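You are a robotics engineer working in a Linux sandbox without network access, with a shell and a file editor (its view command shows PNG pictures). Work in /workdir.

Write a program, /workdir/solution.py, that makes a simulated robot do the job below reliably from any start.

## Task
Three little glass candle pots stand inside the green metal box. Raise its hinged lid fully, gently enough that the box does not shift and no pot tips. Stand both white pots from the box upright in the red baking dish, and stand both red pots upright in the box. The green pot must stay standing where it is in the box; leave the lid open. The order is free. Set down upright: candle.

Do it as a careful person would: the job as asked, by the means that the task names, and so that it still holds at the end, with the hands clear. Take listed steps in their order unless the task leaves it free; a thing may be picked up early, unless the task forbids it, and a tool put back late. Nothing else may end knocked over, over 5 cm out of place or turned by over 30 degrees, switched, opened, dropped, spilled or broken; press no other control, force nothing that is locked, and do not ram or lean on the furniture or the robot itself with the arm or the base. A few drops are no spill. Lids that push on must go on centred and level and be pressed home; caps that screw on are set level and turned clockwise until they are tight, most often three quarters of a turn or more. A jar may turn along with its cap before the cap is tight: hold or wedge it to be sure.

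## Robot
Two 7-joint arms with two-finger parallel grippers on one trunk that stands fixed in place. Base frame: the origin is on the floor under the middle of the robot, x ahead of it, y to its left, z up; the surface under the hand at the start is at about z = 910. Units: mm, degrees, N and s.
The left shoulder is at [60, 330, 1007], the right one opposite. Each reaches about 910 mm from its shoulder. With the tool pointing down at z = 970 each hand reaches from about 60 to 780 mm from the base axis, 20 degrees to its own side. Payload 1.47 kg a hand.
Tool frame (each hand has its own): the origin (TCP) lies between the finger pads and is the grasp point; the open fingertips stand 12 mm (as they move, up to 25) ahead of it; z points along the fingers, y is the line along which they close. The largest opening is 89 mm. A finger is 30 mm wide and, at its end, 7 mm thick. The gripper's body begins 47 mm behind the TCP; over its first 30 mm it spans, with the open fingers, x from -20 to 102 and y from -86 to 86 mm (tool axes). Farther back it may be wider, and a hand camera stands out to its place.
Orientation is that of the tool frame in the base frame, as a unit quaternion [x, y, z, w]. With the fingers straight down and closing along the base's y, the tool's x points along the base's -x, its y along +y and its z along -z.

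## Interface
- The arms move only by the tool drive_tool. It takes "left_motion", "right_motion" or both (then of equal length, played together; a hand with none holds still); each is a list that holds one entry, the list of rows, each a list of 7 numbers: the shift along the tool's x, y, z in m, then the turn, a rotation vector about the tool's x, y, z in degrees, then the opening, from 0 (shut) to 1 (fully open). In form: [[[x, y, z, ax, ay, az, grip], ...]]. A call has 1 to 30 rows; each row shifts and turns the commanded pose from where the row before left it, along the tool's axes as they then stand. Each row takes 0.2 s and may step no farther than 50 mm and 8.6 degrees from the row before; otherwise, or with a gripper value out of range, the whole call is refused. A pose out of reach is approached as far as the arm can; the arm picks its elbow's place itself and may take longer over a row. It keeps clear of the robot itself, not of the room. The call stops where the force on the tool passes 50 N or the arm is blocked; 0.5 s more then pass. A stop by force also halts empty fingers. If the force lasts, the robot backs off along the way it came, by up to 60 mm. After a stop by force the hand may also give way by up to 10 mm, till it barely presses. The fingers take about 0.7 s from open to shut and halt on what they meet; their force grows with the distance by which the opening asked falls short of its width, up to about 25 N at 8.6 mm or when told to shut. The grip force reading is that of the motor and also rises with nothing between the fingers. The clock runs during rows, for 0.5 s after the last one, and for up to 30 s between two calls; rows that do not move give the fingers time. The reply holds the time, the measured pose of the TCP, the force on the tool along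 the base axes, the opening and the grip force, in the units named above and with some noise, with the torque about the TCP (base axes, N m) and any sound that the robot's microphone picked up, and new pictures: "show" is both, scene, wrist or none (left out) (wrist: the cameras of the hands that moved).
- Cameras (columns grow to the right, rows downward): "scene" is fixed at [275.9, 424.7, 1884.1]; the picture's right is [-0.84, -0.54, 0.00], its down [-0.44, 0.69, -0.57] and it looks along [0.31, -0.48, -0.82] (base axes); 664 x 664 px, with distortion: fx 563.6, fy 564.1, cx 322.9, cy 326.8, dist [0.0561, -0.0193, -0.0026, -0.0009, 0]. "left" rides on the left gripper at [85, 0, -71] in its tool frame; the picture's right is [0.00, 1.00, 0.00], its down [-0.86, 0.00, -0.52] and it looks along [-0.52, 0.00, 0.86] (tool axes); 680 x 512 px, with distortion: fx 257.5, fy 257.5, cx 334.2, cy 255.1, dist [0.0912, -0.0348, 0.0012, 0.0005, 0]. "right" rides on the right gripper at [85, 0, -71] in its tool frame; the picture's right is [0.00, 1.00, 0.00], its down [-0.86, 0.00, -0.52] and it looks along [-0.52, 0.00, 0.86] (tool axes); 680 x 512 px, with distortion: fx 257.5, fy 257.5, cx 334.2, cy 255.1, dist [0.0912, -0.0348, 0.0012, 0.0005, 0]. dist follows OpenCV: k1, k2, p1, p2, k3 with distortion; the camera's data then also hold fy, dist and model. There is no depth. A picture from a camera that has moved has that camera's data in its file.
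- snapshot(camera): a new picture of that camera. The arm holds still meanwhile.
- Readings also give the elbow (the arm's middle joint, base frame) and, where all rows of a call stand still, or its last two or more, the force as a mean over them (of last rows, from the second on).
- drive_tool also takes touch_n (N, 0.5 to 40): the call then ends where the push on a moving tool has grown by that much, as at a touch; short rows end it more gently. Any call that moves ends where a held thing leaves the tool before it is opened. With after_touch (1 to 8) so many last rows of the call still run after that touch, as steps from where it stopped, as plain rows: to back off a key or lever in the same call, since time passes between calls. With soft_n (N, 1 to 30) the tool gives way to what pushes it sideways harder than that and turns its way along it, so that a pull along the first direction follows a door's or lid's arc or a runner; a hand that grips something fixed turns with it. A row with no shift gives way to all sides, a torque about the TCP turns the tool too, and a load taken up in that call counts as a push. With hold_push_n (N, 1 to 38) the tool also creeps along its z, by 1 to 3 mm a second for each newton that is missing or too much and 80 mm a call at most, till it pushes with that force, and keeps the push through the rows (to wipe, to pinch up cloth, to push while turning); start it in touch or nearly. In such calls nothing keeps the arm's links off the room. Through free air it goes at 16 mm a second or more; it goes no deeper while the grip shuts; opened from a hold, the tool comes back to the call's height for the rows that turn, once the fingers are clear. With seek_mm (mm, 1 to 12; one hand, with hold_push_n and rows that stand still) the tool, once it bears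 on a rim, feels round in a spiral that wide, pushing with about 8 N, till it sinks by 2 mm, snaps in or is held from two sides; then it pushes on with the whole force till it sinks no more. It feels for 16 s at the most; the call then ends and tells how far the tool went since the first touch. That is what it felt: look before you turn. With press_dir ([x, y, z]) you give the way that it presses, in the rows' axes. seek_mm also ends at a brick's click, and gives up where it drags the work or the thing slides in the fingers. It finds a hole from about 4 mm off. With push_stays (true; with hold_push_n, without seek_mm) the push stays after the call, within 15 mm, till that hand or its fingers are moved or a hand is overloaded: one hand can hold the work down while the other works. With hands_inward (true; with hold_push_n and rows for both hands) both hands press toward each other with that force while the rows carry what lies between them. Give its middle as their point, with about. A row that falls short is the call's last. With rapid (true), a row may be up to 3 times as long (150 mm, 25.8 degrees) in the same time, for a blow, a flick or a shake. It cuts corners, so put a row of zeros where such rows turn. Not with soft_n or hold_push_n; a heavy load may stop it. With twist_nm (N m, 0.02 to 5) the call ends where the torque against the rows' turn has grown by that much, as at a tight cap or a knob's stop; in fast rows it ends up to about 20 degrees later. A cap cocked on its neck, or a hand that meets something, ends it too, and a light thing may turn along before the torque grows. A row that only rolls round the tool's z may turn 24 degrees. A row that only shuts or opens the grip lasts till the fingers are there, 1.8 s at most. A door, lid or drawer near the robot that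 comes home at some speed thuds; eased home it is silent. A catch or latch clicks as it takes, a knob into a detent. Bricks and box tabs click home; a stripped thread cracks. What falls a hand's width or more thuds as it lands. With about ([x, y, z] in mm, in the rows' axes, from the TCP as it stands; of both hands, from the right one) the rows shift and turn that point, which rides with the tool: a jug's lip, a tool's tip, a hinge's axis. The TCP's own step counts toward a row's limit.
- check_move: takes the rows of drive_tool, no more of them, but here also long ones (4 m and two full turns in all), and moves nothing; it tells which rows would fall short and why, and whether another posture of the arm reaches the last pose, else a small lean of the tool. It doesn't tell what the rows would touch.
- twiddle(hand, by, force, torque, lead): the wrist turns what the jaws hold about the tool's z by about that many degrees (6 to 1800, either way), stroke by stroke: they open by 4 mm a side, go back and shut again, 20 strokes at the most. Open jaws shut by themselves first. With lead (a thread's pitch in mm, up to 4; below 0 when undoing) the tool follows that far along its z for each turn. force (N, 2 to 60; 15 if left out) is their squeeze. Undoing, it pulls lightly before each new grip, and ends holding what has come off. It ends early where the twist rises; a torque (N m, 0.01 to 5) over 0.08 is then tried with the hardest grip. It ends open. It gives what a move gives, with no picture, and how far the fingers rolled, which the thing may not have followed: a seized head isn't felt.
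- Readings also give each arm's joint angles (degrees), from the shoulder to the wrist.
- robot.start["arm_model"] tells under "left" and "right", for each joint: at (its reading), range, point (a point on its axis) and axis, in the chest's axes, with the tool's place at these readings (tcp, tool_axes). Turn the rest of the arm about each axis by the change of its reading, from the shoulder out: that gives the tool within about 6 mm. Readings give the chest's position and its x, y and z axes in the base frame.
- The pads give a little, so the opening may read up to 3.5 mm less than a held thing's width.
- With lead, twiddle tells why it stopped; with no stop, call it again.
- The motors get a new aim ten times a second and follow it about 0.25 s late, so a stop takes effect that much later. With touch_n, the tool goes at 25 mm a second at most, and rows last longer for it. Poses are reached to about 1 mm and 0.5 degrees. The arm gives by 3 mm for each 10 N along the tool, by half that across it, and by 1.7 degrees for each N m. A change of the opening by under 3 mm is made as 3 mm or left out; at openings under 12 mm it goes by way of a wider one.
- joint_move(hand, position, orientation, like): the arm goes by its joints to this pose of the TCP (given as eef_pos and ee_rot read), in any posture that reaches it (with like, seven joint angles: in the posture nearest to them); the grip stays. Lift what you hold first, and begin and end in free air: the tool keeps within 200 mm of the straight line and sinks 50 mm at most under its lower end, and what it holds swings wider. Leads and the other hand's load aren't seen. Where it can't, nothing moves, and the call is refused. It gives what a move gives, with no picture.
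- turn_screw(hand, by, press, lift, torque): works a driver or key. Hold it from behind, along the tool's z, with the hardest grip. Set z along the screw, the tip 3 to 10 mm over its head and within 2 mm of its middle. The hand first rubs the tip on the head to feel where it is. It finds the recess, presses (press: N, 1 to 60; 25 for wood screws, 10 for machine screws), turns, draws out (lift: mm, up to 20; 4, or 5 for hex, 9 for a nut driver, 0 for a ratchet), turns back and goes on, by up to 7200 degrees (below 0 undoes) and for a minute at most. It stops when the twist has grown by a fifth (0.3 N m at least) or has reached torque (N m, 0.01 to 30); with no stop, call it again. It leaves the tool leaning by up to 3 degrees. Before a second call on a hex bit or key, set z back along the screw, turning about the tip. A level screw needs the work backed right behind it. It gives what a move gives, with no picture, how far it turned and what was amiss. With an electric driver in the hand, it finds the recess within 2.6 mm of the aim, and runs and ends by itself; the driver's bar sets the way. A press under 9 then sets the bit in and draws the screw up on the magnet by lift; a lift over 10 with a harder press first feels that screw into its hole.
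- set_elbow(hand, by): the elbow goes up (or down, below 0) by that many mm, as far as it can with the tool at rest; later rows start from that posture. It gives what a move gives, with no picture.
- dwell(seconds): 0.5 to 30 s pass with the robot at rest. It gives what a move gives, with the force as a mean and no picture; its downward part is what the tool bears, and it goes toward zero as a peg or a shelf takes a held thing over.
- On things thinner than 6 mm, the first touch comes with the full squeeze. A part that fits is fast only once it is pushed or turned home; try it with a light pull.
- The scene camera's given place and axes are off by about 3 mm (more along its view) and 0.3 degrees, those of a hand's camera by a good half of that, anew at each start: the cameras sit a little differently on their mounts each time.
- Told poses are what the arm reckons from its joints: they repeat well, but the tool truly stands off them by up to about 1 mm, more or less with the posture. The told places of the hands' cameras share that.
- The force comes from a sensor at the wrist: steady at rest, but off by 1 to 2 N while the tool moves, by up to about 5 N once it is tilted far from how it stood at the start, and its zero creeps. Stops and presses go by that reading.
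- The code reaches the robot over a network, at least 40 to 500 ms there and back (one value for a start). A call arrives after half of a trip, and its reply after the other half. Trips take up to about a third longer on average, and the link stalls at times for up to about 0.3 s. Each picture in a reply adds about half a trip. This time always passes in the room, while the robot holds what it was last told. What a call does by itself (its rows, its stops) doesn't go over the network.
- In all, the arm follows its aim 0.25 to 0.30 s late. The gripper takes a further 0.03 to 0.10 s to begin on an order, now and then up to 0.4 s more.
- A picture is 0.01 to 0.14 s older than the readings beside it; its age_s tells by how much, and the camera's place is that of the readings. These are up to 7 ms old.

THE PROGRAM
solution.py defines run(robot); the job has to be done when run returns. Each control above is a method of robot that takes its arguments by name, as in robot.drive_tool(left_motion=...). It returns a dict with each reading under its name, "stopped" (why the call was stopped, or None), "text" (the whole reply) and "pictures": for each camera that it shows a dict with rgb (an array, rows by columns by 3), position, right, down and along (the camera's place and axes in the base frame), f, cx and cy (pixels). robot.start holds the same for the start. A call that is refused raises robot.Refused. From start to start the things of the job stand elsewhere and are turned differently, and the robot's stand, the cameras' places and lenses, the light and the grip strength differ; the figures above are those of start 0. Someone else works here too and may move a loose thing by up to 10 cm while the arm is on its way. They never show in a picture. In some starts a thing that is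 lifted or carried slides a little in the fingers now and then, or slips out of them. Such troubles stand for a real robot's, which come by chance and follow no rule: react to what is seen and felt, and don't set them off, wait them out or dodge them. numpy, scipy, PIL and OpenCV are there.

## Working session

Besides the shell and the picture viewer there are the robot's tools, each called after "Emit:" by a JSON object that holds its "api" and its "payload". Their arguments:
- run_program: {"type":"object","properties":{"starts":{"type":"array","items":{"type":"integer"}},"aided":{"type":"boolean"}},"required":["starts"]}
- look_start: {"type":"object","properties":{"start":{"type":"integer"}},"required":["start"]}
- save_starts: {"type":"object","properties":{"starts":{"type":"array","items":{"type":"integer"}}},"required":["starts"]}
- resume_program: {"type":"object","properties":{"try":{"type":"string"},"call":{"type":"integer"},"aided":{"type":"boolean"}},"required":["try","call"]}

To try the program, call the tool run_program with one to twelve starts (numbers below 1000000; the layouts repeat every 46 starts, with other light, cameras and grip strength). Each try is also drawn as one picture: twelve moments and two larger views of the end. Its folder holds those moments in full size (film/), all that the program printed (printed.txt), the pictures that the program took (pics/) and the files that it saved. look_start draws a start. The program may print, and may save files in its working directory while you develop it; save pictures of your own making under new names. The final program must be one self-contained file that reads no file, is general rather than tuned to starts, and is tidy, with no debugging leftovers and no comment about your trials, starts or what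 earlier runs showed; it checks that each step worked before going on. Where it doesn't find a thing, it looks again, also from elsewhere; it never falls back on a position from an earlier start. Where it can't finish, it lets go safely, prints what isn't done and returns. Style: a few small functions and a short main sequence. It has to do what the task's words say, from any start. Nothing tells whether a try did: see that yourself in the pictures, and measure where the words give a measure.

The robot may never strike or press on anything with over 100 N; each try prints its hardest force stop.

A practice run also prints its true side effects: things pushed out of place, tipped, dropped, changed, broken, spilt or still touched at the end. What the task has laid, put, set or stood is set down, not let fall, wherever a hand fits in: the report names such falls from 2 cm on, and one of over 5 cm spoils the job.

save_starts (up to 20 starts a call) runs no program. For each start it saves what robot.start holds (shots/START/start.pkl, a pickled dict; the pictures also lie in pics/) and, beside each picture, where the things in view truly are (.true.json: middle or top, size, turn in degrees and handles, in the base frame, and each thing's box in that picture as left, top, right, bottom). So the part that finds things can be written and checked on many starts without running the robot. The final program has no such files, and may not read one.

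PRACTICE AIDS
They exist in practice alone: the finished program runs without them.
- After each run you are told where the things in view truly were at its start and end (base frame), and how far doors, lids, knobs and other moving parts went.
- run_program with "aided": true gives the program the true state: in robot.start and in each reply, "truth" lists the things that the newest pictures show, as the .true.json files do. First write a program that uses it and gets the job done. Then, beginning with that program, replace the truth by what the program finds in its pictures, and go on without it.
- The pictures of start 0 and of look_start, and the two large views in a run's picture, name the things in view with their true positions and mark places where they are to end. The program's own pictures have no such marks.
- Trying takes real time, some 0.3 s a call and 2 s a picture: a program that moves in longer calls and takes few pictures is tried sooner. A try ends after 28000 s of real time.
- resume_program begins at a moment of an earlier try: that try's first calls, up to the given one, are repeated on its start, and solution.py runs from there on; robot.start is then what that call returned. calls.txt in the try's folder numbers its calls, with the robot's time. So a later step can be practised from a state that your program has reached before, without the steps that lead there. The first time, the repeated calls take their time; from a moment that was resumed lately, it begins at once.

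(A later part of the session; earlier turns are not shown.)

View /workdir/pics/box.png

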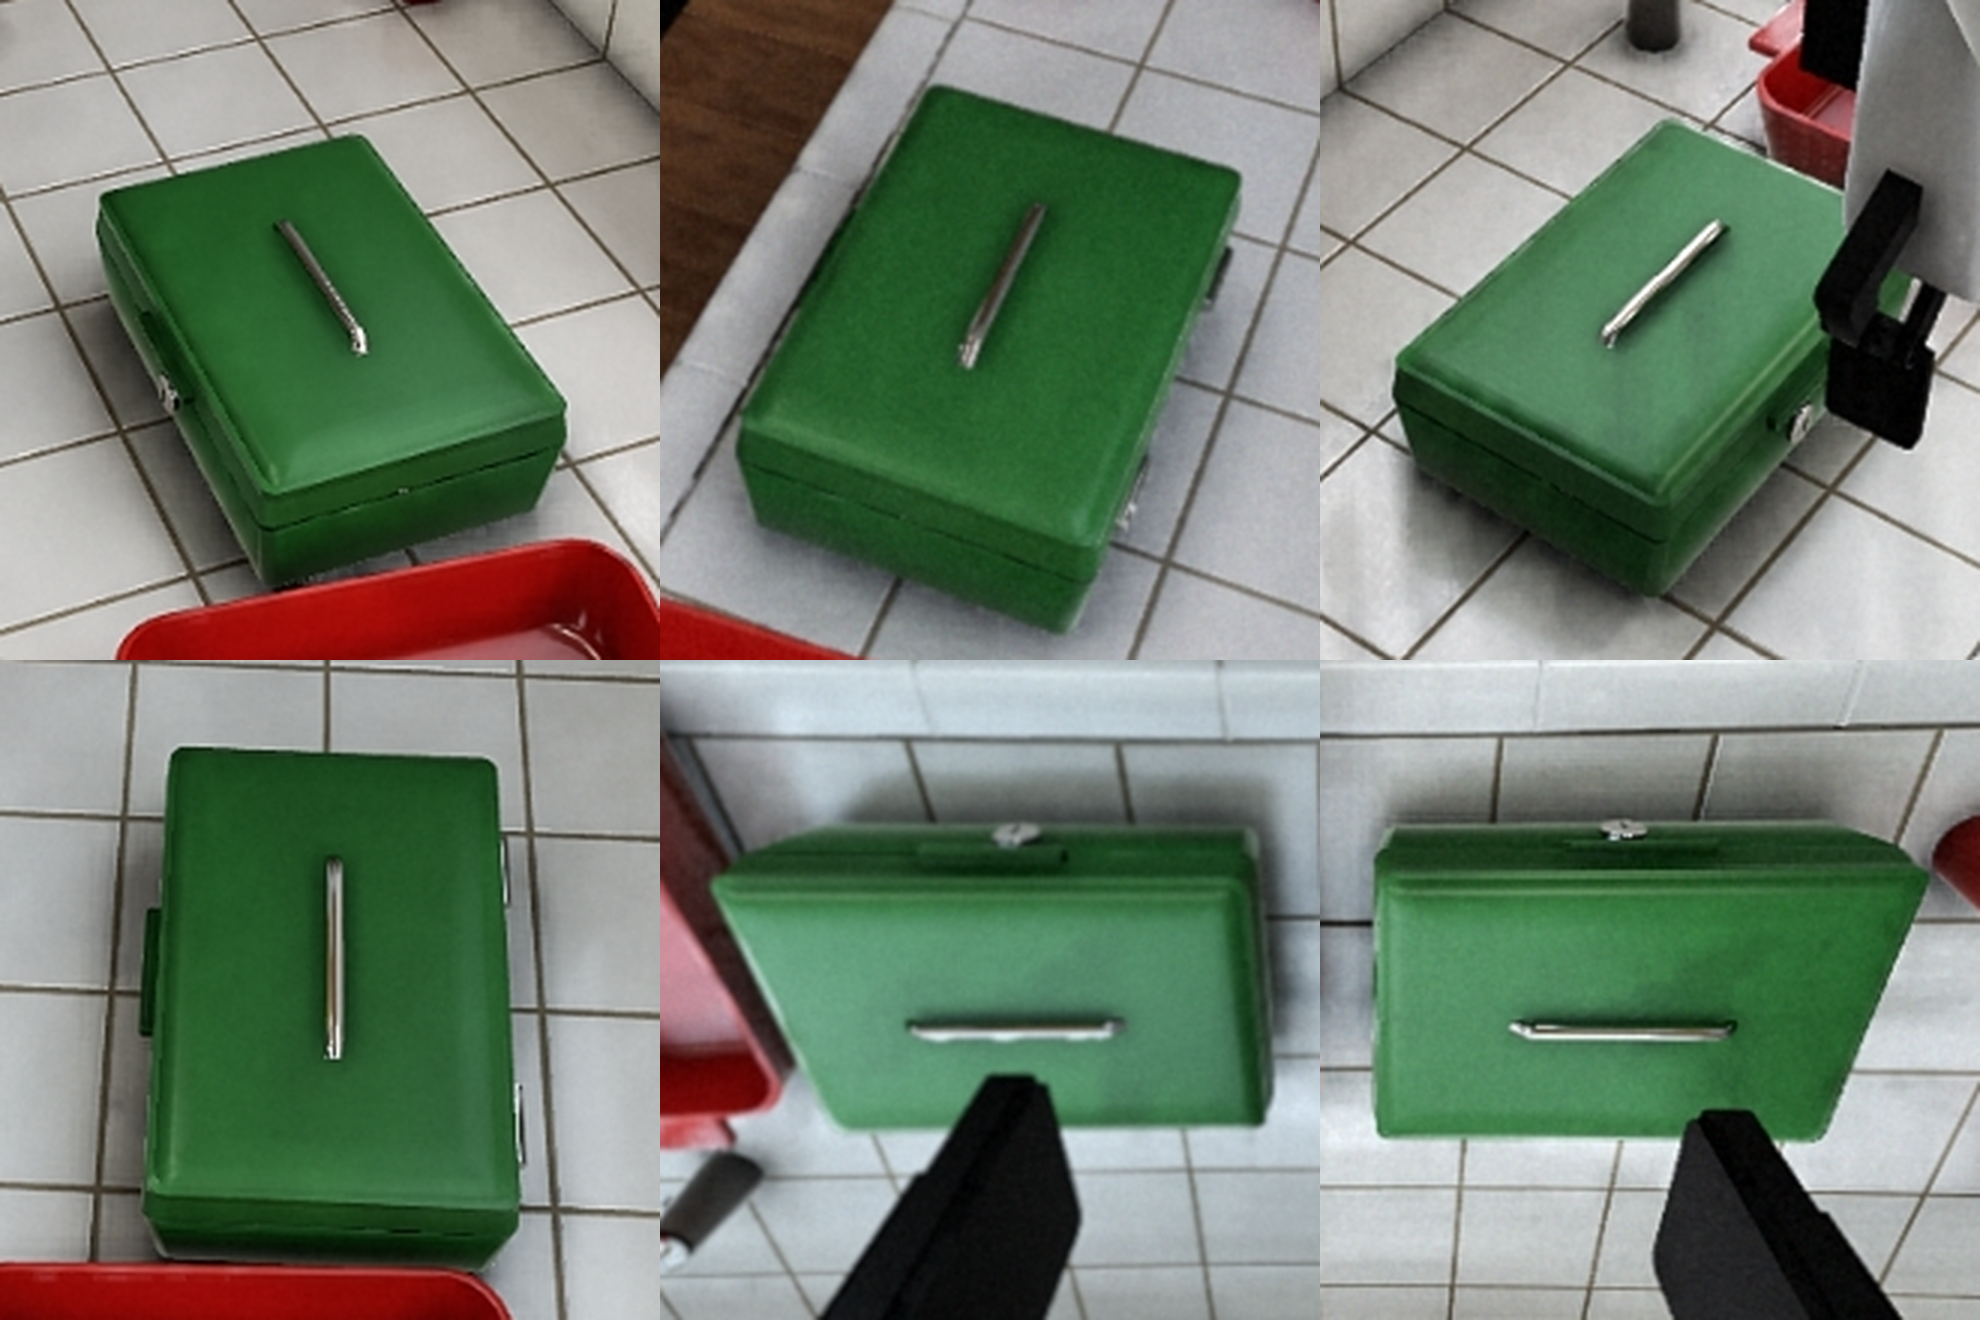

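```bash
mkdir -p /workdir/dev; cd /workdir; cat > dev/xbase.py <<'E'
import numpy as np, cv2, pickle, time
from scipy.spatial.transform import Rotation as Rot

def orient(yaw, tilt, roll=0):
    """fingers point down, leaning by tilt toward heading yaw"""
    return (Rot.from_euler('z', yaw, degrees=True) * Rot.from_euler('y', 180 - tilt, degrees=True)*Rot.from_euler('z', roll, degrees=True)).as_matrix()

class X:
    def __init__(s, robot):
        s.r = robot; s.last = robot.start; s.grip = {h: min(1,robot.start[h+'_finger_gap']/88.8) for h in ('left','right')}; s.n=0
        s.state=dict(robot.start)
    def pose(s, h):
        return np.array(s.state[h + '_eef_pos'], float), Rot.from_quat(s.state[h + '_ee_rot']).as_matrix()
    def upd(s, r):
        s.state.update({k:v for k,v in r.items()}); s.last=r; return r
    def rows(s, h, way, grip=None, step=45, turn=8):
        p, R = s.pose(h); rows = []
        g = s.grip[h] if grip is None else grip
        for q, Q in way:
            q=np.array(q,float)
            rv = Rot.from_matrix(R.T @ Q).as_rotvec()
            n = max(1, int(np.ceil(max(np.linalg.norm(q - p) / step, np.degrees(np.linalg.norm(rv)) / turn))))
            d = (q - p) / n
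            for i in range(n):
                rows.append([*(R.T @ d / 1000), *np.degrees(rv / n), g])
                R = R @ Rot.from_rotvec(rv / n).as_matrix()
            p = q
        return [[float(v) for v in r] for r in rows]
    def go(s, h, way, grip=None, step=45, turn=8, still=0, **kw):
        rows = s.rows(h, way, grip, step, turn)
        if grip is not None: s.grip[h] = grip
        rows += [[0,0,0,0,0,0,s.grip[h]]]*still
        while rows:
            part, rows = rows[:30], rows[30:]
            k=dict(kw)
            if rows: k.pop('show',None)
            r = s.upd(s.r.drive_tool(**{h + '_motion': [part]}, **k))
            if r['stopped']: break
        p,R=s.pose(h)
        if way:
            print(h, 't',r['time'],'at', p, 'err', (p - way[-1][0]).round(1), round(np.degrees(np.linalg.norm(Rot.from_matrix(R.T @ way[-1][1]).as_rotvec())),2), 'F', r[h + '_ft_force'], 'gap', r[h + '_finger_gap'], r[h+'_gripper_force'], 'stop', r['stopped'], 'q', r[h+'_joint angles'])
        else: print(h,'t',r['time'],'at',p,'F', r[h + '_ft_force'], 'gap', r[h + '_finger_gap'], r[h+'_gripper_force'], 'stop', r['stopped'])
        s.keep(r)
        return r
    def keep(s,r):
        for t in r.get('truth',[]) or []:
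            if isinstance(t,dict) and t['name']=='cash box lid': print('   lid',t['now'],t['pivot'],t['axis'],t['handles'])
    def snap(s, c):
        r = s.r.snapshot(camera=c); s.keep(r); return r
def thing(r,name):
    return [t for t in r['truth'] if t['name']==name]
E
cat > dev/e1.py <<'E'
def run(robot):
    x = X(robot)
    print(robot.start['truth'])
    lid = thing(robot.start,'cash box lid')[0]
    c = np.array(lid['centre'])
    r=x.go('left', [([c[0]-60, c[1], 1130], orient(0, 0))], show='wrist')
    print(r['text']); print(r.keys())
    x.go('left', [([c[0]-130, c[1], 1010], orient(0, 30))], show='wrist')
    x.go('left', [([c[0]-120, c[1], 975], orient(0, 50))], show='both')
    x.go('left', [([c[0]-120, c[1]+60, 1100], orient(0, 30)), ([c[0]-90, c[1]+170, 1000], orient(-90, 45))], show='wrist')
    r=x.snap('right')
    print(r['text']); print(r.keys())
    x.go('left', [([c[0]-90, c[1]+170, 1100], orient(-90, 45)),([c[0]-150, 60, 1120], orient(0, 0))], show='wrist')
    x.go('right', [([c[0]-150, -130, 1100], orient(90, 55))], show='wrist')
    x.go('left', [([c[0]-150, 60, 1120], orient(-90, 0))], grip=0.7, still=4)
    x.snap('right')
    rows=[[0,0,-0.05,0,0,0,1],[-0.5,0,0,0,0,0,1]]
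    print(robot.check_move(right_motion=[rows]))
E
cat dev/xbase.py dev/e1.py > solution.py
```

```text
(no output)
```

Emit:
{"api": "run_program", "payload": {"starts": [0], "aided": true}}

```text
start 0: the program ran to its end; ended at 18 s after 10 calls; force stops 0; side effects: pressed on run top with the arm or base; picture: runs/004_start0/film.png
truly, at the start (base frame, mm): cash box lid middle [630.0, 0.0, 986.0], turned to -0.0 degrees (shut 0.0, open 105.0); dish top [509.0, -330.0, 915.0], turned -171.0 degrees; votive candle middle [861.0, 195.0, 937.0], turned 151.0 degrees; votive candle middle [725.0, 281.0, 937.0], turned 115.0 degrees; baking dish middle [509.0, -330.0, 939.0], turned -171.0 degrees
truly, at the end (base frame, mm): cash box lid middle [630.0, 0.0, 986.0], turned to -0.0 degrees (shut 0.0, open 105.0); votive candle middle [632.0, 75.0, 941.0], turned 0.0 degrees; dish top [509.0, -330.0, 915.0], turned -171.0 degrees; votive candle middle [861.0, 195.0, 937.0], turned 151.0 degrees; votive candle middle [725.0, 281.0, 937.0], turned 115.0 degrees; cash box middle [632.0, 0.0, 936.0], turned -90.0 degrees; pull-out bread board middle [584.0, 160.0, 777.0], slid to 0.0 (shut 0.0, open 300.0); baking dish middle [509.0, -330.0, 939.0], turned -171.0 degrees; utensil drawer middle [540.0, 125.0, 674.0], slid to 0.0 (shut 0.0, open 390.0); pepper shaker middle [822.0, -270.0, 948.0], turned 0.0 degrees
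truly, parts that move: cash box lid turns from 0 (shut) to 105 (open) degrees: -0 at the start, -0 to -0 on the way, -0 at the end; pull-out bread board slides from 0 (shut) to 300 (open) mm: 0 at the start, 0 to 0 on the way, 0 at the end; utensil drawer slides from 0 (shut) to 390 (open) mm: 0 at the start, 0 to 0 on the way, 0 at the end
on something outside); the commanded pose is now the measured one q [126.9, -98.9, -39.2, 121.8, -67.4, 94.5, -174.7]
   lid -0.0 [718.0, 0.0, 964.0] [0.0, 1.0, 0.0] [[545.0, 0.0, 970.0]]
left t 18.0 at [ 524.6  150.2 1046.1] err [ 44.6  90.2 -73.9] 48.02 F [0.2, -0.2, -0.2] gap 62.0 0.1 stop stopped in row 2 (left hand): the arm was blocked; the commanded pose is now the measured one q [119.5, -98.0, -56.1, 125.9, -81.1, 84.0, -174.7]
   lid -0.0 [718.0, 0.0, 964.0] [0.0, 1.0, 0.0] [[545.0, 0.0, 970.0]]
   lid -0.0 [718.0, 0.0, 964.0] [0.0, 1.0, 0.0] [[545.0, 0.0, 970.0]]
{'stopped': None, 'text': 'right hand would fall short: row 2 (row 2: joint 1, 7 at its end (1 is at the shoulder); short by 281.0 mm and 0.0 degrees; no clear posture reaches the last pose from here)', 'right hand would fall short': 'row 2 (row 2: joint 1, 7 at its end (1 is at the shoulder); short by 281.0 mm and 0.0 degrees; no clear posture reaches the last pose from here)', 'truth': [{'name': 'cash box lid', 'centre': [630.0, 0.0, 986.0], 'handles': [[545.0, 0.0, 970.0]], 'moves': 'turns', 'axis': [0.0, 1.0, 0.0], 'pivot': [718.0, 0.0, 964.0], 'now': -0.0, 'shut_open': [0.0, 105.0]}, {'name': 'votive candle', 'centre': [632.0, 75.0, 941.0], 'size': [50.0, 50.0, 55.0], 'yaw': 0.0, 'tilt': 0, 'foot_top_z': [914.0, 969.0]}, {'name': 'dish', 'top': [509.0, -330.0, 915.0], 'size': [224.0, 144.0], 'yaw': -171.0}, {'name': 'votive candle', 'centre': [861.0, 195.0, 937.0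], 'size': [50.0, 50.0, 55.0], 'yaw': 151.0, 'tilt': 0, 'foot_top_z': [910.0, 965.0]}, {'name': 'votive candle', 'centre': [725.0, 281.0, 937.0], 'size': [50.0, 50.0, 55.0], 'yaw': 115.0, 'tilt': 0, 'foot_top_z': [910.0, 965.0]}, {'name': 'cash box', 'centre': [632.0, 0.0, 936.0], 'size': [250.0, 168.0, 53.0], 'yaw': -90.0, 'tilt': 0, 'foot_top_z': [910.0, 963.0]}, {'name': 'pull-out bread board', 'centre': [584.0, 160.0, 777.0], 'handles': [[345.0, 165.0, 777.0]], 'moves': 'slides', 'axis': [-1.0, 0.0, 0.0], 'now': 0.0, 'shut_open': [0.0, 300.0]}, {'name': 'baking dish', 'centre': [509.0, -330.0, 939.0], 'size': [300.0, 170.0, 58.0], 'yaw': -171.0, 'tilt': 0, 'foot_top_z': [910.0, 968.0]}, {'name': 'utensil drawer', 'centre': [540.0, 125.0, 674.0], 'handles': [[329.0, 125.0, 690.0]], 'moves': 'slides', 'axis': [-1.0, 0.0, 0.0], 'now': 0.0, 'shut_open': [0.0, 390.0]}, {'name': 'pepper shaker', 'centre': [822.0, -270.0, 948.0], 'size': [42.0, 42.0, 76.0], 'yaw': 0.0, 'tilt': 0, 'foot_top_z': [910.0, 986.0]}], 'pictures': {}}
```

```bash
cd /workdir/runs/004_start0; ls . pics; cut -c1-420 printed.txt | grep -v "^   lid" | head -70; cat calls.txt | cut -c1-200
```

```text
.:
calls.txt
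film
film.png
pics
printed.txt
solution.py

pics:
000_left.json
000_left.png
000_right.json
000_right.png
000_scene.json
000_scene.png
001_left.json
001_left.png
002_left.json
002_left.png
004_left.json
004_left.png
004_scene.json
004_scene.png
005_left.json
005_left.png
006_right.json
006_right.png
007_left.json
007_left.png
009_right.json
009_right.png
011_right.json
011_right.png
[{'name': 'cash box lid', 'centre': [630.0, 0.0, 986.0], 'handles': [[545.0, 0.0, 970.0]], 'moves': 'turns', 'axis': [0.0, 1.0, 0.0], 'pivot': [718.0, 0.0, 964.0], 'now': -0.0, 'shut_open': [0.0, 105.0]}, {'name': 'dish', 'top': [509.0, -330.0, 915.0], 'size': [224.0, 144.0], 'yaw': -171.0}, {'name': 'votive candle', 'centre': [861.0, 195.0, 937.0], 'size': [50.0, 50.0, 55.0], 'yaw': 151.0, 'tilt': 0, 'foot_top_z': [
left t 3.2 at [5.7000e+02 2.0000e-01 1.1323e+03] err [0.  0.2 2.3] 0.11 F [-0.3, 0.0, 0.1] gap 88.8 0.0 stop None q [32.8, 42.1, 0.1, 28.1, 0.1, 109.8, -147.1]
time: 3.2
left_eef_pos: [570.0, 0.2, 1132.3]
left_ee_rot: [0.0, 1.0, -0.001, 0.0]
left_ft_force: [-0.3, 0.0, 0.1]
left_moment: [-0.01, -0.04, 0.0]
left_finger_gap: 88.8
left_gripper_force: 0.0
left_joint angles: [32.8, 42.1, 0.1, 28.1, 0.1, 109.8, -147.1]
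left_elbow: [258.1, 202.0, 1188.9]
right_eef_pos: [355.8, -163.3, 1247.4]
right_ee_rot: [0.0, 1.0, 0.0, 0.0]
right_ft_force: [0.0, 0.1, 0.1]
right_moment: [-0.02, 0.01, 0.0]
right_finger_gap: 88.8
right_gripper_force: 0.1
right_joint angles: [70.6, -19.4, -28.5, 85.6, -9.8, 111.3, -140.0]
right_elbow: [66.0, -389.1, 1299.1]
left joints allow a turn about the tool's z of: [30.0, -330.0]
chest position: [-0.1, -0.2, 1006.9]
chest axes: [[1.0, 0.0, 0.0], [0.0, 1.0, 0.0], [0.0, 0.0, 1.0]]
dict_keys(['stopped', 'text', 'time', 'left_eef_pos', 'left_ee_rot', 'left_ft_force', 'left_moment', 'left_finger_gap', 'left_gripper_force', 'left_joint angles', 'left_elbow', 'right_eef_pos', 'right_ee_rot', 'right_ft_force', 'right_moment', 'right_finger_gap', 'right_gripper_force', 'right_joint angles', 'right_elbow', "left joints allow a turn about the tool's z of", 'chest position', 'chest axes', 'truth', 'pict
left t 5.6 at [5.0020e+02 1.0000e-01 1.0086e+03] err [ 0.2  0.1 -1.4] 0.16 F [-0.2, -0.1, 0.0] gap 88.8 0.1 stop None q [41.5, -0.4, 1.1, 119.0, -30.2, 42.6, -118.3]
left t 6.8 at [5.108e+02 4.000e-01 9.755e+02] err [0.8 0.4 0.5] 0.28 F [0.6, 0.1, 0.0] gap 88.8 0.2 stop None q [41.2, 0.9, 2.1, 127.8, -74.1, 33.3, -77.6]
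left t 11.2 at [ 530.8  146.2 1038.9] err [ -9.2 -23.8  38.9] 30.37 F [0.3, 0.0, -0.2] gap 88.8 0.1 stop stopped in row 14 (left hand): the arm was blocked (forearm on something outside); the commanded pose is now the measured one q [118.3, -98.5, -58.6, 126.1, -81.5, 80.2, -175.5]
taken
dict_keys(['stopped', 'text', 'taken', 'truth', 'pictures'])
left t 13.0 at [ 522.9  151.3 1045.2] err [ 42.9  91.3 -74.8] 70.94 F [0.0, -0.1, 0.0] gap 88.8 0.2 stop stopped in row 2 (left hand): the arm was blocked (forearm on something outside); the commanded pose is now the measured one q [117.6, -98.2, -57.0, 127.3, -80.9, 81.5, -174.5]
right t 17.0 at [ 450.  -147.5 1143.2] err [-30.  -17.5  43.2] 23.31 F [0.4, -0.2, -0.1] gap 88.8 0.1 stop stopped in row 12 (right hand): the arm was blocked (forearm on something outside); the commanded pose is now the measured one q [126.9, -98.9, -39.2, 121.8, -67.4, 94.5, -174.7]
left t 18.0 at [ 524.6  150.2 1046.1] err [ 44.6  90.2 -73.9] 48.02 F [0.2, -0.2, -0.2] gap 62.0 0.1 stop stopped in row 2 (left hand): the arm was blocked; the commanded pose is now the measured one q [119.5, -98.0, -56.1, 125.9, -81.1, 84.0, -174.7]
{'stopped': None, 'text': 'right hand would fall short: row 2 (row 2: joint 1, 7 at its end (1 is at the shoulder); short by 281.0 mm and 0.0 degrees; no clear posture reaches the last pose from here)', 'right hand would fall short': 'row 2 (row 2: joint 1, 7 at its end (1 is at the shoulder); short by 281.0 mm and 0.0 degrees; no clear posture reaches the last pose from here)', 'truth': [{'name': 'cash box lid', 'ce
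1 3.2 s drive_tool
2 5.6 s drive_tool
3 6.8 s drive_tool
4 11.2 s drive_tool
5 11.3 s snapshot
6 13.0 s drive_tool
7 17.0 s drive_tool
8 18.0 s drive_tool
9 18.0 s snapshot
10 18.1 s check_move
```

View /workdir/runs/004_start0/film.png

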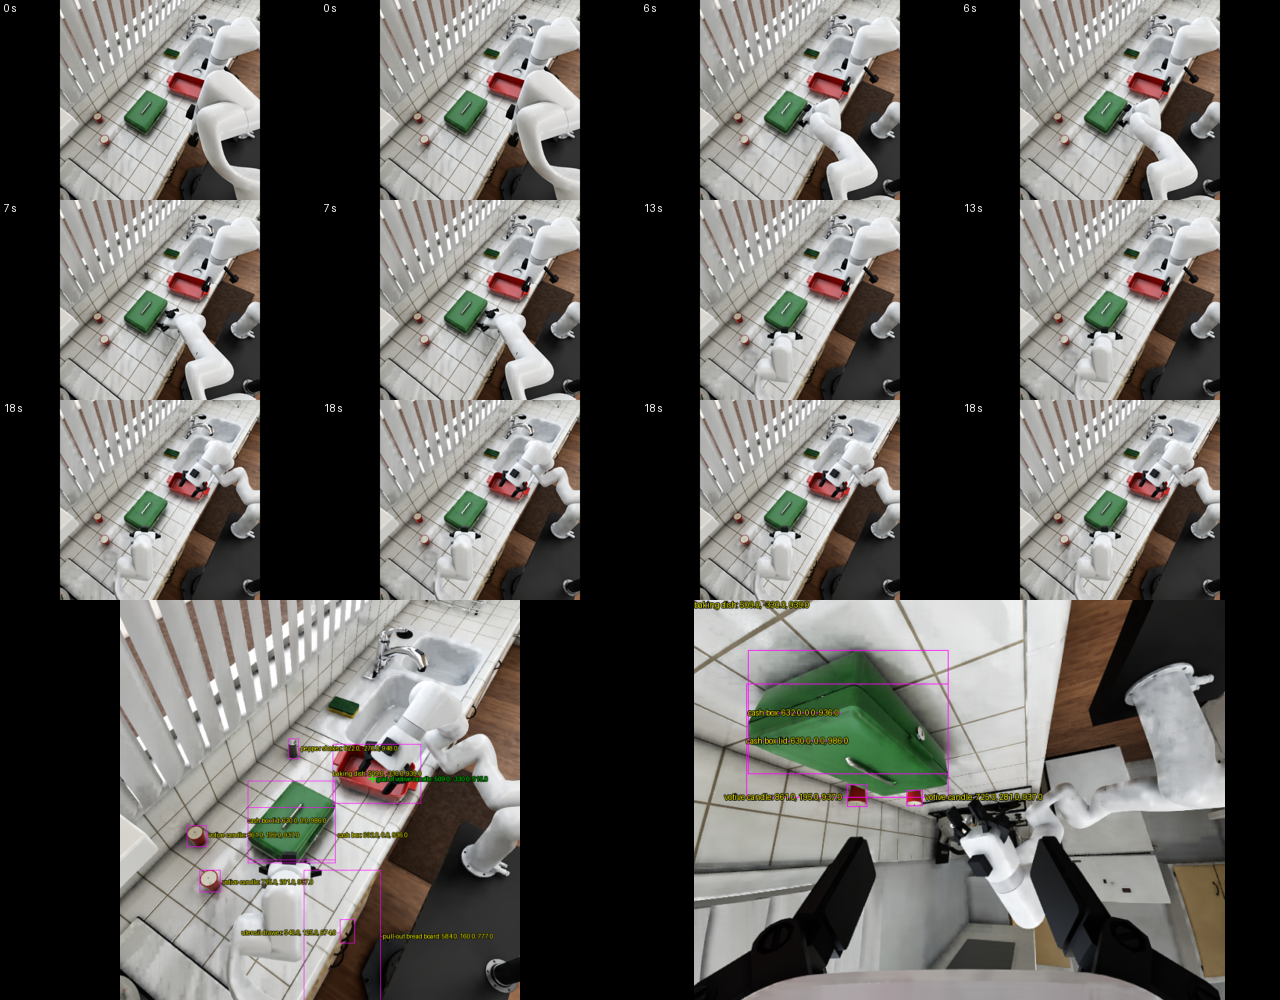

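```bash
cd /workdir; cat > dev/mont.py <<'E'
import sys
from PIL import Image
def mont(files,out,cols=2,scale=1.0,crop=None):
    ims=[Image.open(f).convert('RGB') for f in files]
    if crop: ims=[i.crop(crop) for i in ims]
    ims=[i.resize((int(i.width*scale),int(i.height*scale)),Image.LANCZOS) for i in ims]
    w=max(i.width for i in ims);h=max(i.height for i in ims)
    M=Image.new('RGB',(w*cols,h*((len(ims)+cols-1)//cols)))
    for k,i in enumerate(ims): M.paste(i,((k%cols)*w,(k//cols)*h))
    M.save(out)
if __name__=='__main__':
    mont(sys.argv[4:],sys.argv[1],int(sys.argv[2]),float(sys.argv[3]))
E
R=runs/004_start0/pics; python3 dev/mont.py pics/m.png 2 1.3 $R/001_left.png $R/002_left.png $R/004_left.png $R/005_left.png
```

```text
(no output)
```

View /workdir/pics/m.png

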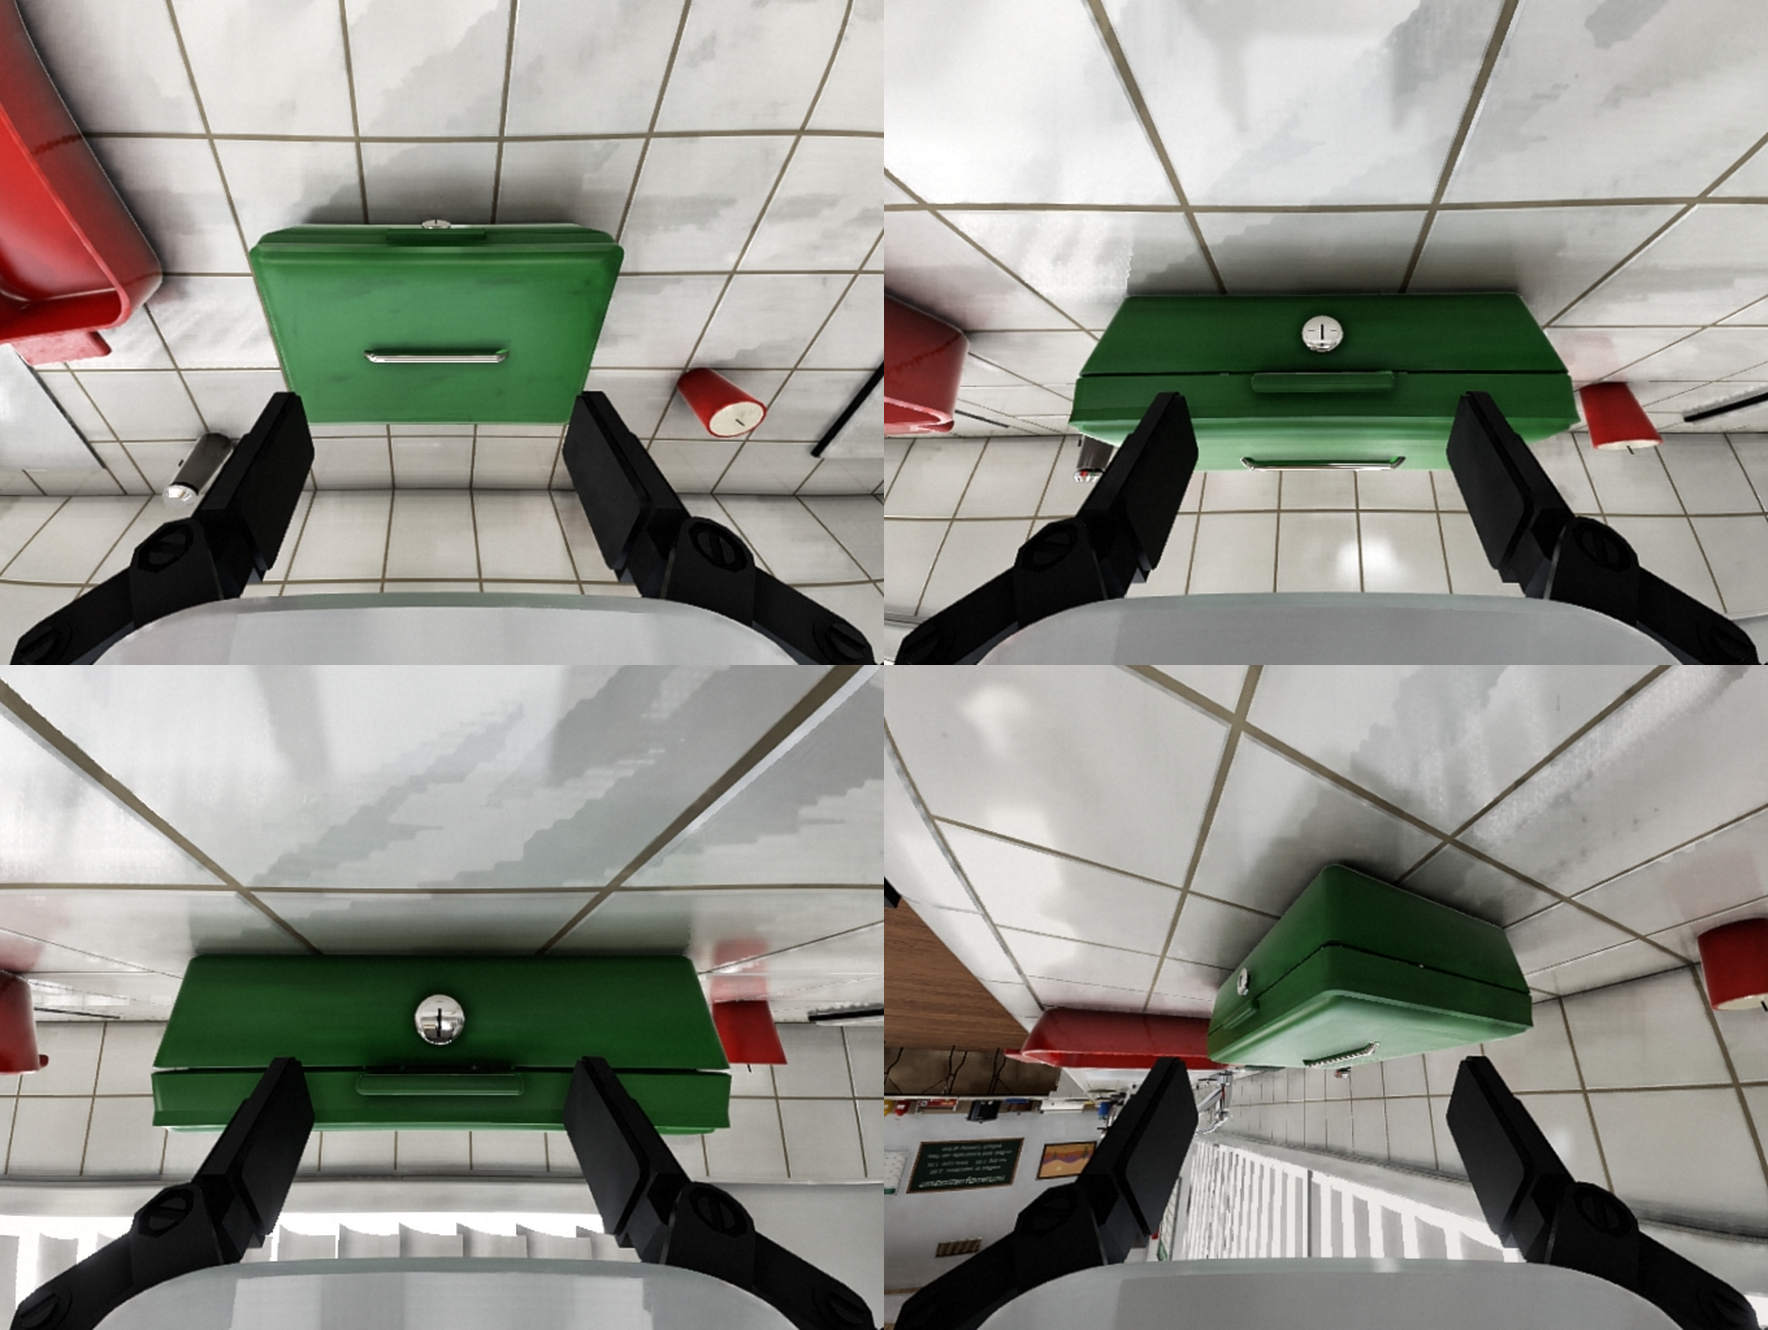

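```bash
cd /workdir; cat > dev/cam.py <<'E'
import json, numpy as np, cv2
from PIL import Image
def load(path):
    p=json.load(open(path.replace('.png','.json'))); p={k:(np.array(v,float) if isinstance(v,list) else v) for k,v in p.items()}
    p['rgb']=np.array(Image.open(path).convert('RGB')); return p
def axes(p): return np.array([p['right'],p['down'],p['along']])
def project(p,P):
    c=(np.asarray(P,float)-p['position'])@axes(p).T
    x=c[...,0]/c[...,2]; y=c[...,1]/c[...,2]; k1,k2,p1,p2,k3=p['dist']; r=x*x+y*y
    g=1+k1*r+k2*r*r+k3*r**3
    return np.stack([p['f']*(x*g+2*p1*x*y+p2*(r+2*x*x))+p['cx'],p['fy']*(y*g+p1*(r+2*y*y)+2*p2*x*y)+p['cy']],-1)
def ray(p,uv):
    K=np.array([[p['f'],0,p['cx']],[0,p['fy'],p['cy']],[0,0,1]])
    n=cv2.undistortPointsIter(np.array(uv,float).reshape(-1,1,2),K,np.array(p['dist'],float),None,None,(3,50,1e-9)).reshape(-1,2)
    return np.c_[n,np.ones(len(n))]@axes(p)
def onplane(p,uv,ax,val):
    d=ray(p,uv); return p['position']+d*((val-p['position'][ax])/d[:,ax])[:,None]
def tri(obs):
    A=np.zeros((3,3));b=np.zeros(3)
    for p,uv in obs:
        d=ray(p,uv)[0]; d/=np.linalg.norm(d); M=np.eye(3)-np.outer(d,d); A+=M;b+=M@p['position']
    return np.linalg.solve(A,b)
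def rectify(p,org,ex,ey,w,h,res):
    u,v=np.meshgrid(np.arange(int(w/res))*res,np.arange(int(h/res))*res)
    P=np.array(org,float)+u[...,None]*np.array(ex,float)+v[...,None]*np.array(ey,float)
    uv=project(p,P).astype(np.float32)
    return cv2.remap(p['rgb'],uv[...,0],uv[...,1],cv2.INTER_CUBIC)
E
cat > dev/t1.py <<'E'
import sys; sys.path.insert(0,'dev')
from cam import *
R='runs/004_start0/pics/'
ims=[]
for n,(u,v) in [('001',(334,190)),('002',(338,290)),('004',(338,310))]:
    p=load(R+n+'_left.png'); print(p['position'],p['along'])
    c=p['rgb'][v-50:v+50,u-120:u+120].astype(float); c=(255*(c/255)**0.6).astype(np.uint8)
    c=cv2.resize(c,None,fx=6,fy=6,interpolation=cv2.INTER_CUBIC)
    for k in range(0,240,20): cv2.putText(c,str(u-120+k),(k*6+3,14),0,0.45,(255,0,255)); cv2.line(c,(k*6+3,0),(k*6+3,8),(255,0,255))
    for k in range(0,100,10): cv2.putText(c,str(v-50+k),(12,k*6+7),0,0.45,(255,0,255)); cv2.line(c,(0,k*6+3),(10,k*6+3),(255,0,255))
    ims.append(c)
Image.fromarray(np.vstack(ims)).save('pics/m.png')
E
python3 dev/t1.py
```

```text
[4.8480e+02 6.0000e-01 1.2032e+03] [ 0.5171 -0.0015 -0.856 ]
[3.9080e+02 7.0000e-01 1.0275e+03] [ 8.757e-01  5.000e-04 -4.829e-01]
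[4.022e+02 5.000e-01 9.559e+02] [ 0.9885  0.002  -0.1509]
```

View /workdir/pics/m.png

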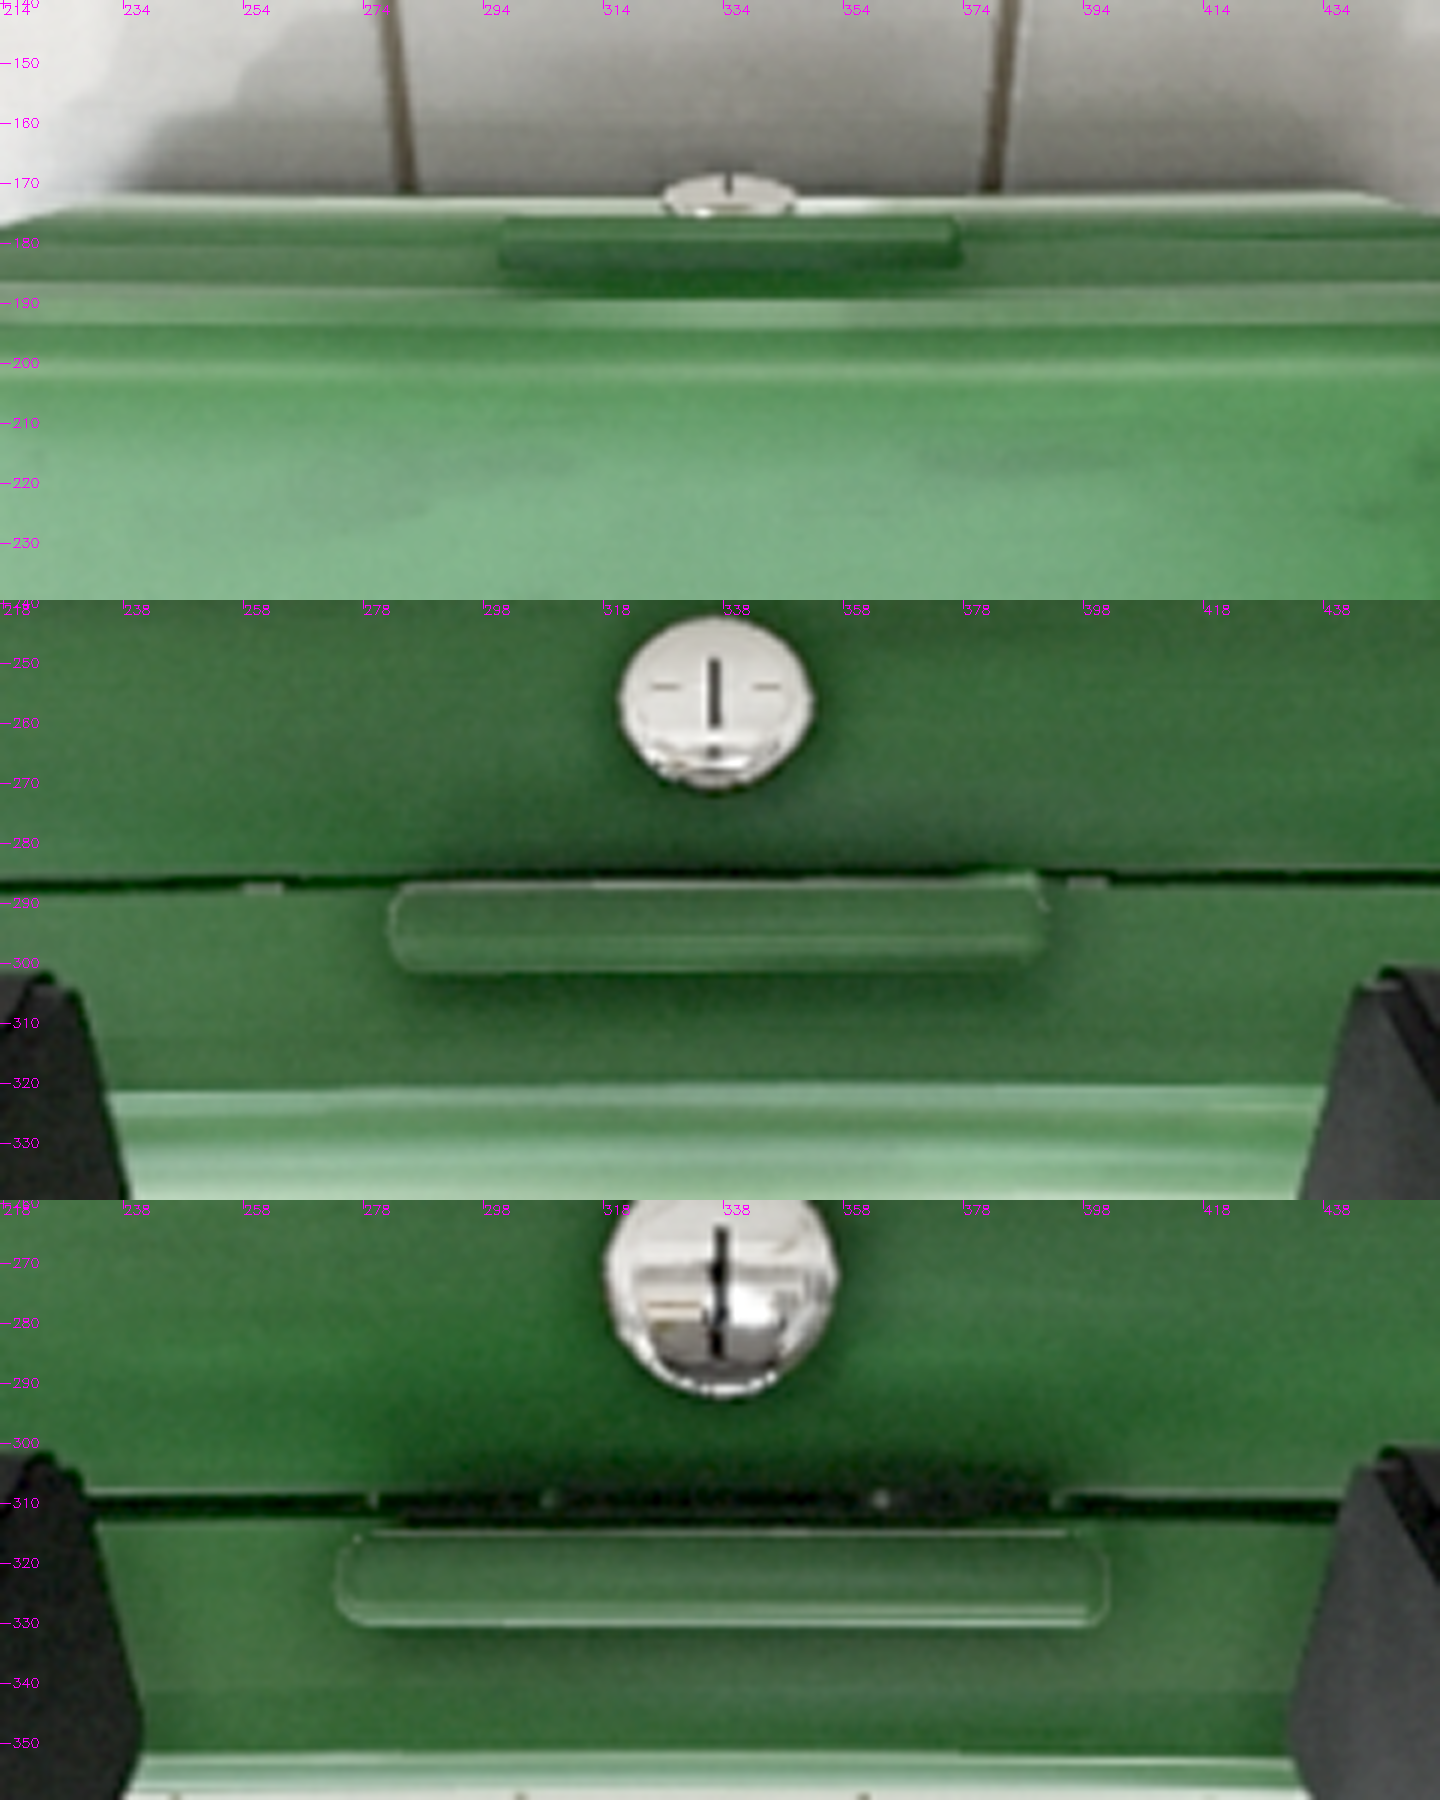

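```bash
cd /workdir; cat > dev/t1.py <<'E'
import sys; sys.path.insert(0,'dev')
from cam import *
np.set_printoptions(precision=1,suppress=True)
R='runs/004_start0/pics/'
a,b,c,d=[load(R+n+'_left.png') for n in ['001','002','004','005']]
print('lock',tri([(a,(335,171)),(b,(336.5,255)),(c,(337.5,275))]))
print('lip top front',tri([(a,(335,179)),(b,(336.5,296.5)),(c,(337.5,330))]))
print('lip low front',tri([(a,(335,175.5)),(b,(336.5,286.5)),(c,(337.5,315))]))
print('lip top back',tri([(a,(335,184)),(b,(336.5,301.5))]))
print('lid top front',tri([(a,(335,187)),(b,(336.5,321)),(c,(337.5,351.5))]))
print('seam',tri([(b,(336.5,286)),(c,(337.5,310.5))]))
print('lip ends',onplane(c,[(273.5,323),(402,323)],0,543), onplane(b,[(282,294),(392,294)],0,543))
print('box foot',onplane(a,[(335,172)],2,910),onplane(b,[(336,226)],2,910),onplane(c,[(336,223)],2,910))
print('bar',tri([(a,(335,274)),(b,(337,358))]), onplane(a,[(280,273),(391,273)],2,1005))
print('lid corners', onplane(a,[(192,192),(480,192)],2,988), onplane(a,[(335,326)],2,988))
import numpy as np
out=[rectify(a,[500,-160,z],[0,1,0],[1,0,0],320,260,0.4) for z in (988,)]
out.append(rectify(c,[550,-160,1020],[0,1,0],[0,0,-1],320,120,0.4))
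im=np.vstack(out); im=(255*(im/255.)**0.7).astype(np.uint8)
Image.fromarray(im).save('pics/m.png')
E
python3 dev/t1.py
cat > dev/kin.py <<'E'
import numpy as np, pickle
from scipy.spatial.transform import Rotation as Rot
s=pickle.load(open('shots/0/start.pkl','rb'))
for h in ('left','right'):
    m=s['arm_model'][h]
    P=np.array(m['point']);A=np.array(m['axis']);A/=np.linalg.norm(A,axis=1)[:,None];tcp=np.array(m['tcp']);T=np.array(m['tool_axes']).T
    for i in range(7):
        R=Rot.from_rotvec(-np.radians(m['at'][i])*A[i]).as_matrix()
        P[i+1:]=(P[i+1:]-P[i])@R.T+P[i];A[i+1:]=A[i+1:]@R.T;tcp=R@(tcp-P[i])+P[i];T=R@T
    print(h,P.round(1),A.round(3),tcp.round(1),T.round(3),sep='\n')
E
python3 dev/kin.py
```

```text
lock [544.8   2.  944.1]
lip top front [544.8   1.9 973.4]
lip low front [544.    1.9 966.3]
lip top back [549.6   1.5 973.8]
lid top front [548.7   1.9 986.1]
seam [546.4   2.4 964.5]
lip ends [[543.  -31.1 970.6]
 [543.   36.5 970.4]] [[543.  -31.7 971. ]
 [543.   36.5 971.2]]
box foot [[554.5   0.9 910. ]] [[556.7   2.3 910. ]] [[564.6   2.  910. ]]
bar [631.4   2.  996.4] [[ 624.1  -50.4 1005. ]
 [ 624.    53.3 1005. ]]
lid corners [[ 553.5 -118.1  988. ]
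 [ 553.4  121.   988. ]] [[710.9   1.2 988. ]]
left
[[ 60.  330.    0. ]
 [ 60.  330.    0. ]
 [ 60.1 330.  293. ]
 [112.5 330.  293. ]
 [ 35.1 330.  635.5]
 [ 35.1 330.  635.5]
 [-40.9 330.1 732.6]]
[[ 0.  0. -1.]
 [-0.  1.  0.]
 [-0. -0. -1.]
 [-0.  1.  0.]
 [-0.  0. -1.]
 [ 0.  1. -0.]
 [-0. -0. -1.]]
[-40.9 330.1 882.3]
[[-1. -0.  0.]
 [ 0. -1.  0.]
 [ 0.  0.  1.]]
right
[[  60.  -330.     0. ]
 [  60.  -330.     0. ]
 [  60.  -330.   293. ]
 [ 112.6 -329.9  293. ]
 [  35.1 -330.   635.5]
 [  35.1 -330.   635.5]
 [ -40.8 -330.   732.5]]
[[ 0.  0.  1.]
 [-0.  1.  0.]
 [ 0.  0.  1.]
 [-0.  1. -0.]
 [ 0. -0.  1.]
 [-0.  1. -0.]
 [ 0.  0.  1.]]
[ -40.8 -330.1  882.3]
[[-1.  0.  0.]
 [-0. -1.  0.]
 [ 0.  0.  1.]]
```

View /workdir/pics/m.png

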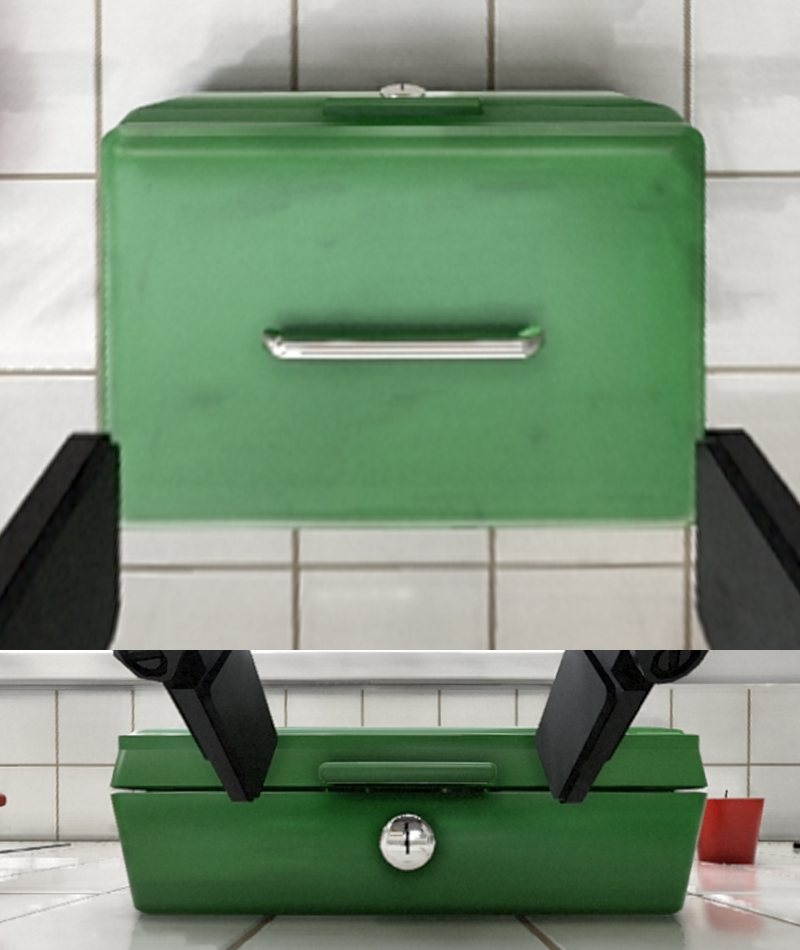

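```bash
cd /workdir; cat > dev/e2.py <<'E'
def run(robot):
    x = X(robot); h='left'
    lid = thing(robot.start,'cash box lid')[0]
    pv = np.array(lid['pivot'])
    def lidpt(th,a,b,dy):
        t=np.radians(th)
        return pv+[-a*np.cos(t)+b*np.sin(t),dy,a*np.sin(t)+b*np.cos(t)]
    def tcp(tip,pitch):
        R=orient(0,90-pitch,-90)
        return tip-R@[0,44.4,12],R
    dy=28
    x.go(h,[([pv[0]-250,pv[1]+dy,1150],orient(0,20,-90))])
    x.go(h,[tcp(lidpt(0,195,0,dy),40)],show='wrist',still=2)
    x.go(h,[tcp(lidpt(0,182,-7,dy),40)],step=5,still=2)
    x.go(h,[tcp(lidpt(0,171,-7,dy),40)],step=3,still=2,show='wrist')
    for th in (1,3,6,10):
        x.go(h,[tcp(lidpt(th,171,-7,dy),40)],step=3,still=3,show='wrist' if th in(3,10) else 'none')
    x.go(h,[tcp(lidpt(14,160,-12,dy),40)],step=5,still=3)
    for th in (20,30,40):
        x.go(h,[tcp(lidpt(th-5,160,-8,dy),40),tcp(lidpt(th,160,-5,dy),40)],step=5,still=3)
    x.snap('left')
    x.go(h,[tcp(lidpt(35,160,-5,dy),40),tcp(lidpt(30,160,-5,dy),40)],step=5,still=3,show='wrist')
    for th in (40,50,60,70,75,80,85,90,95,100):
        x.go(h,[tcp(lidpt(th-2.5,155,-3,dy),40+max(0,th-42.5)*.4),tcp(lidpt(th,155,-3,dy),40+max(0,th-40)*.4)],step=5,still=3,show='wrist' if th in (60,80,100) else 'none')
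    x.snap('scene')
E
cat dev/xbase.py dev/e2.py > solution.py
```

```text
(no output)
```

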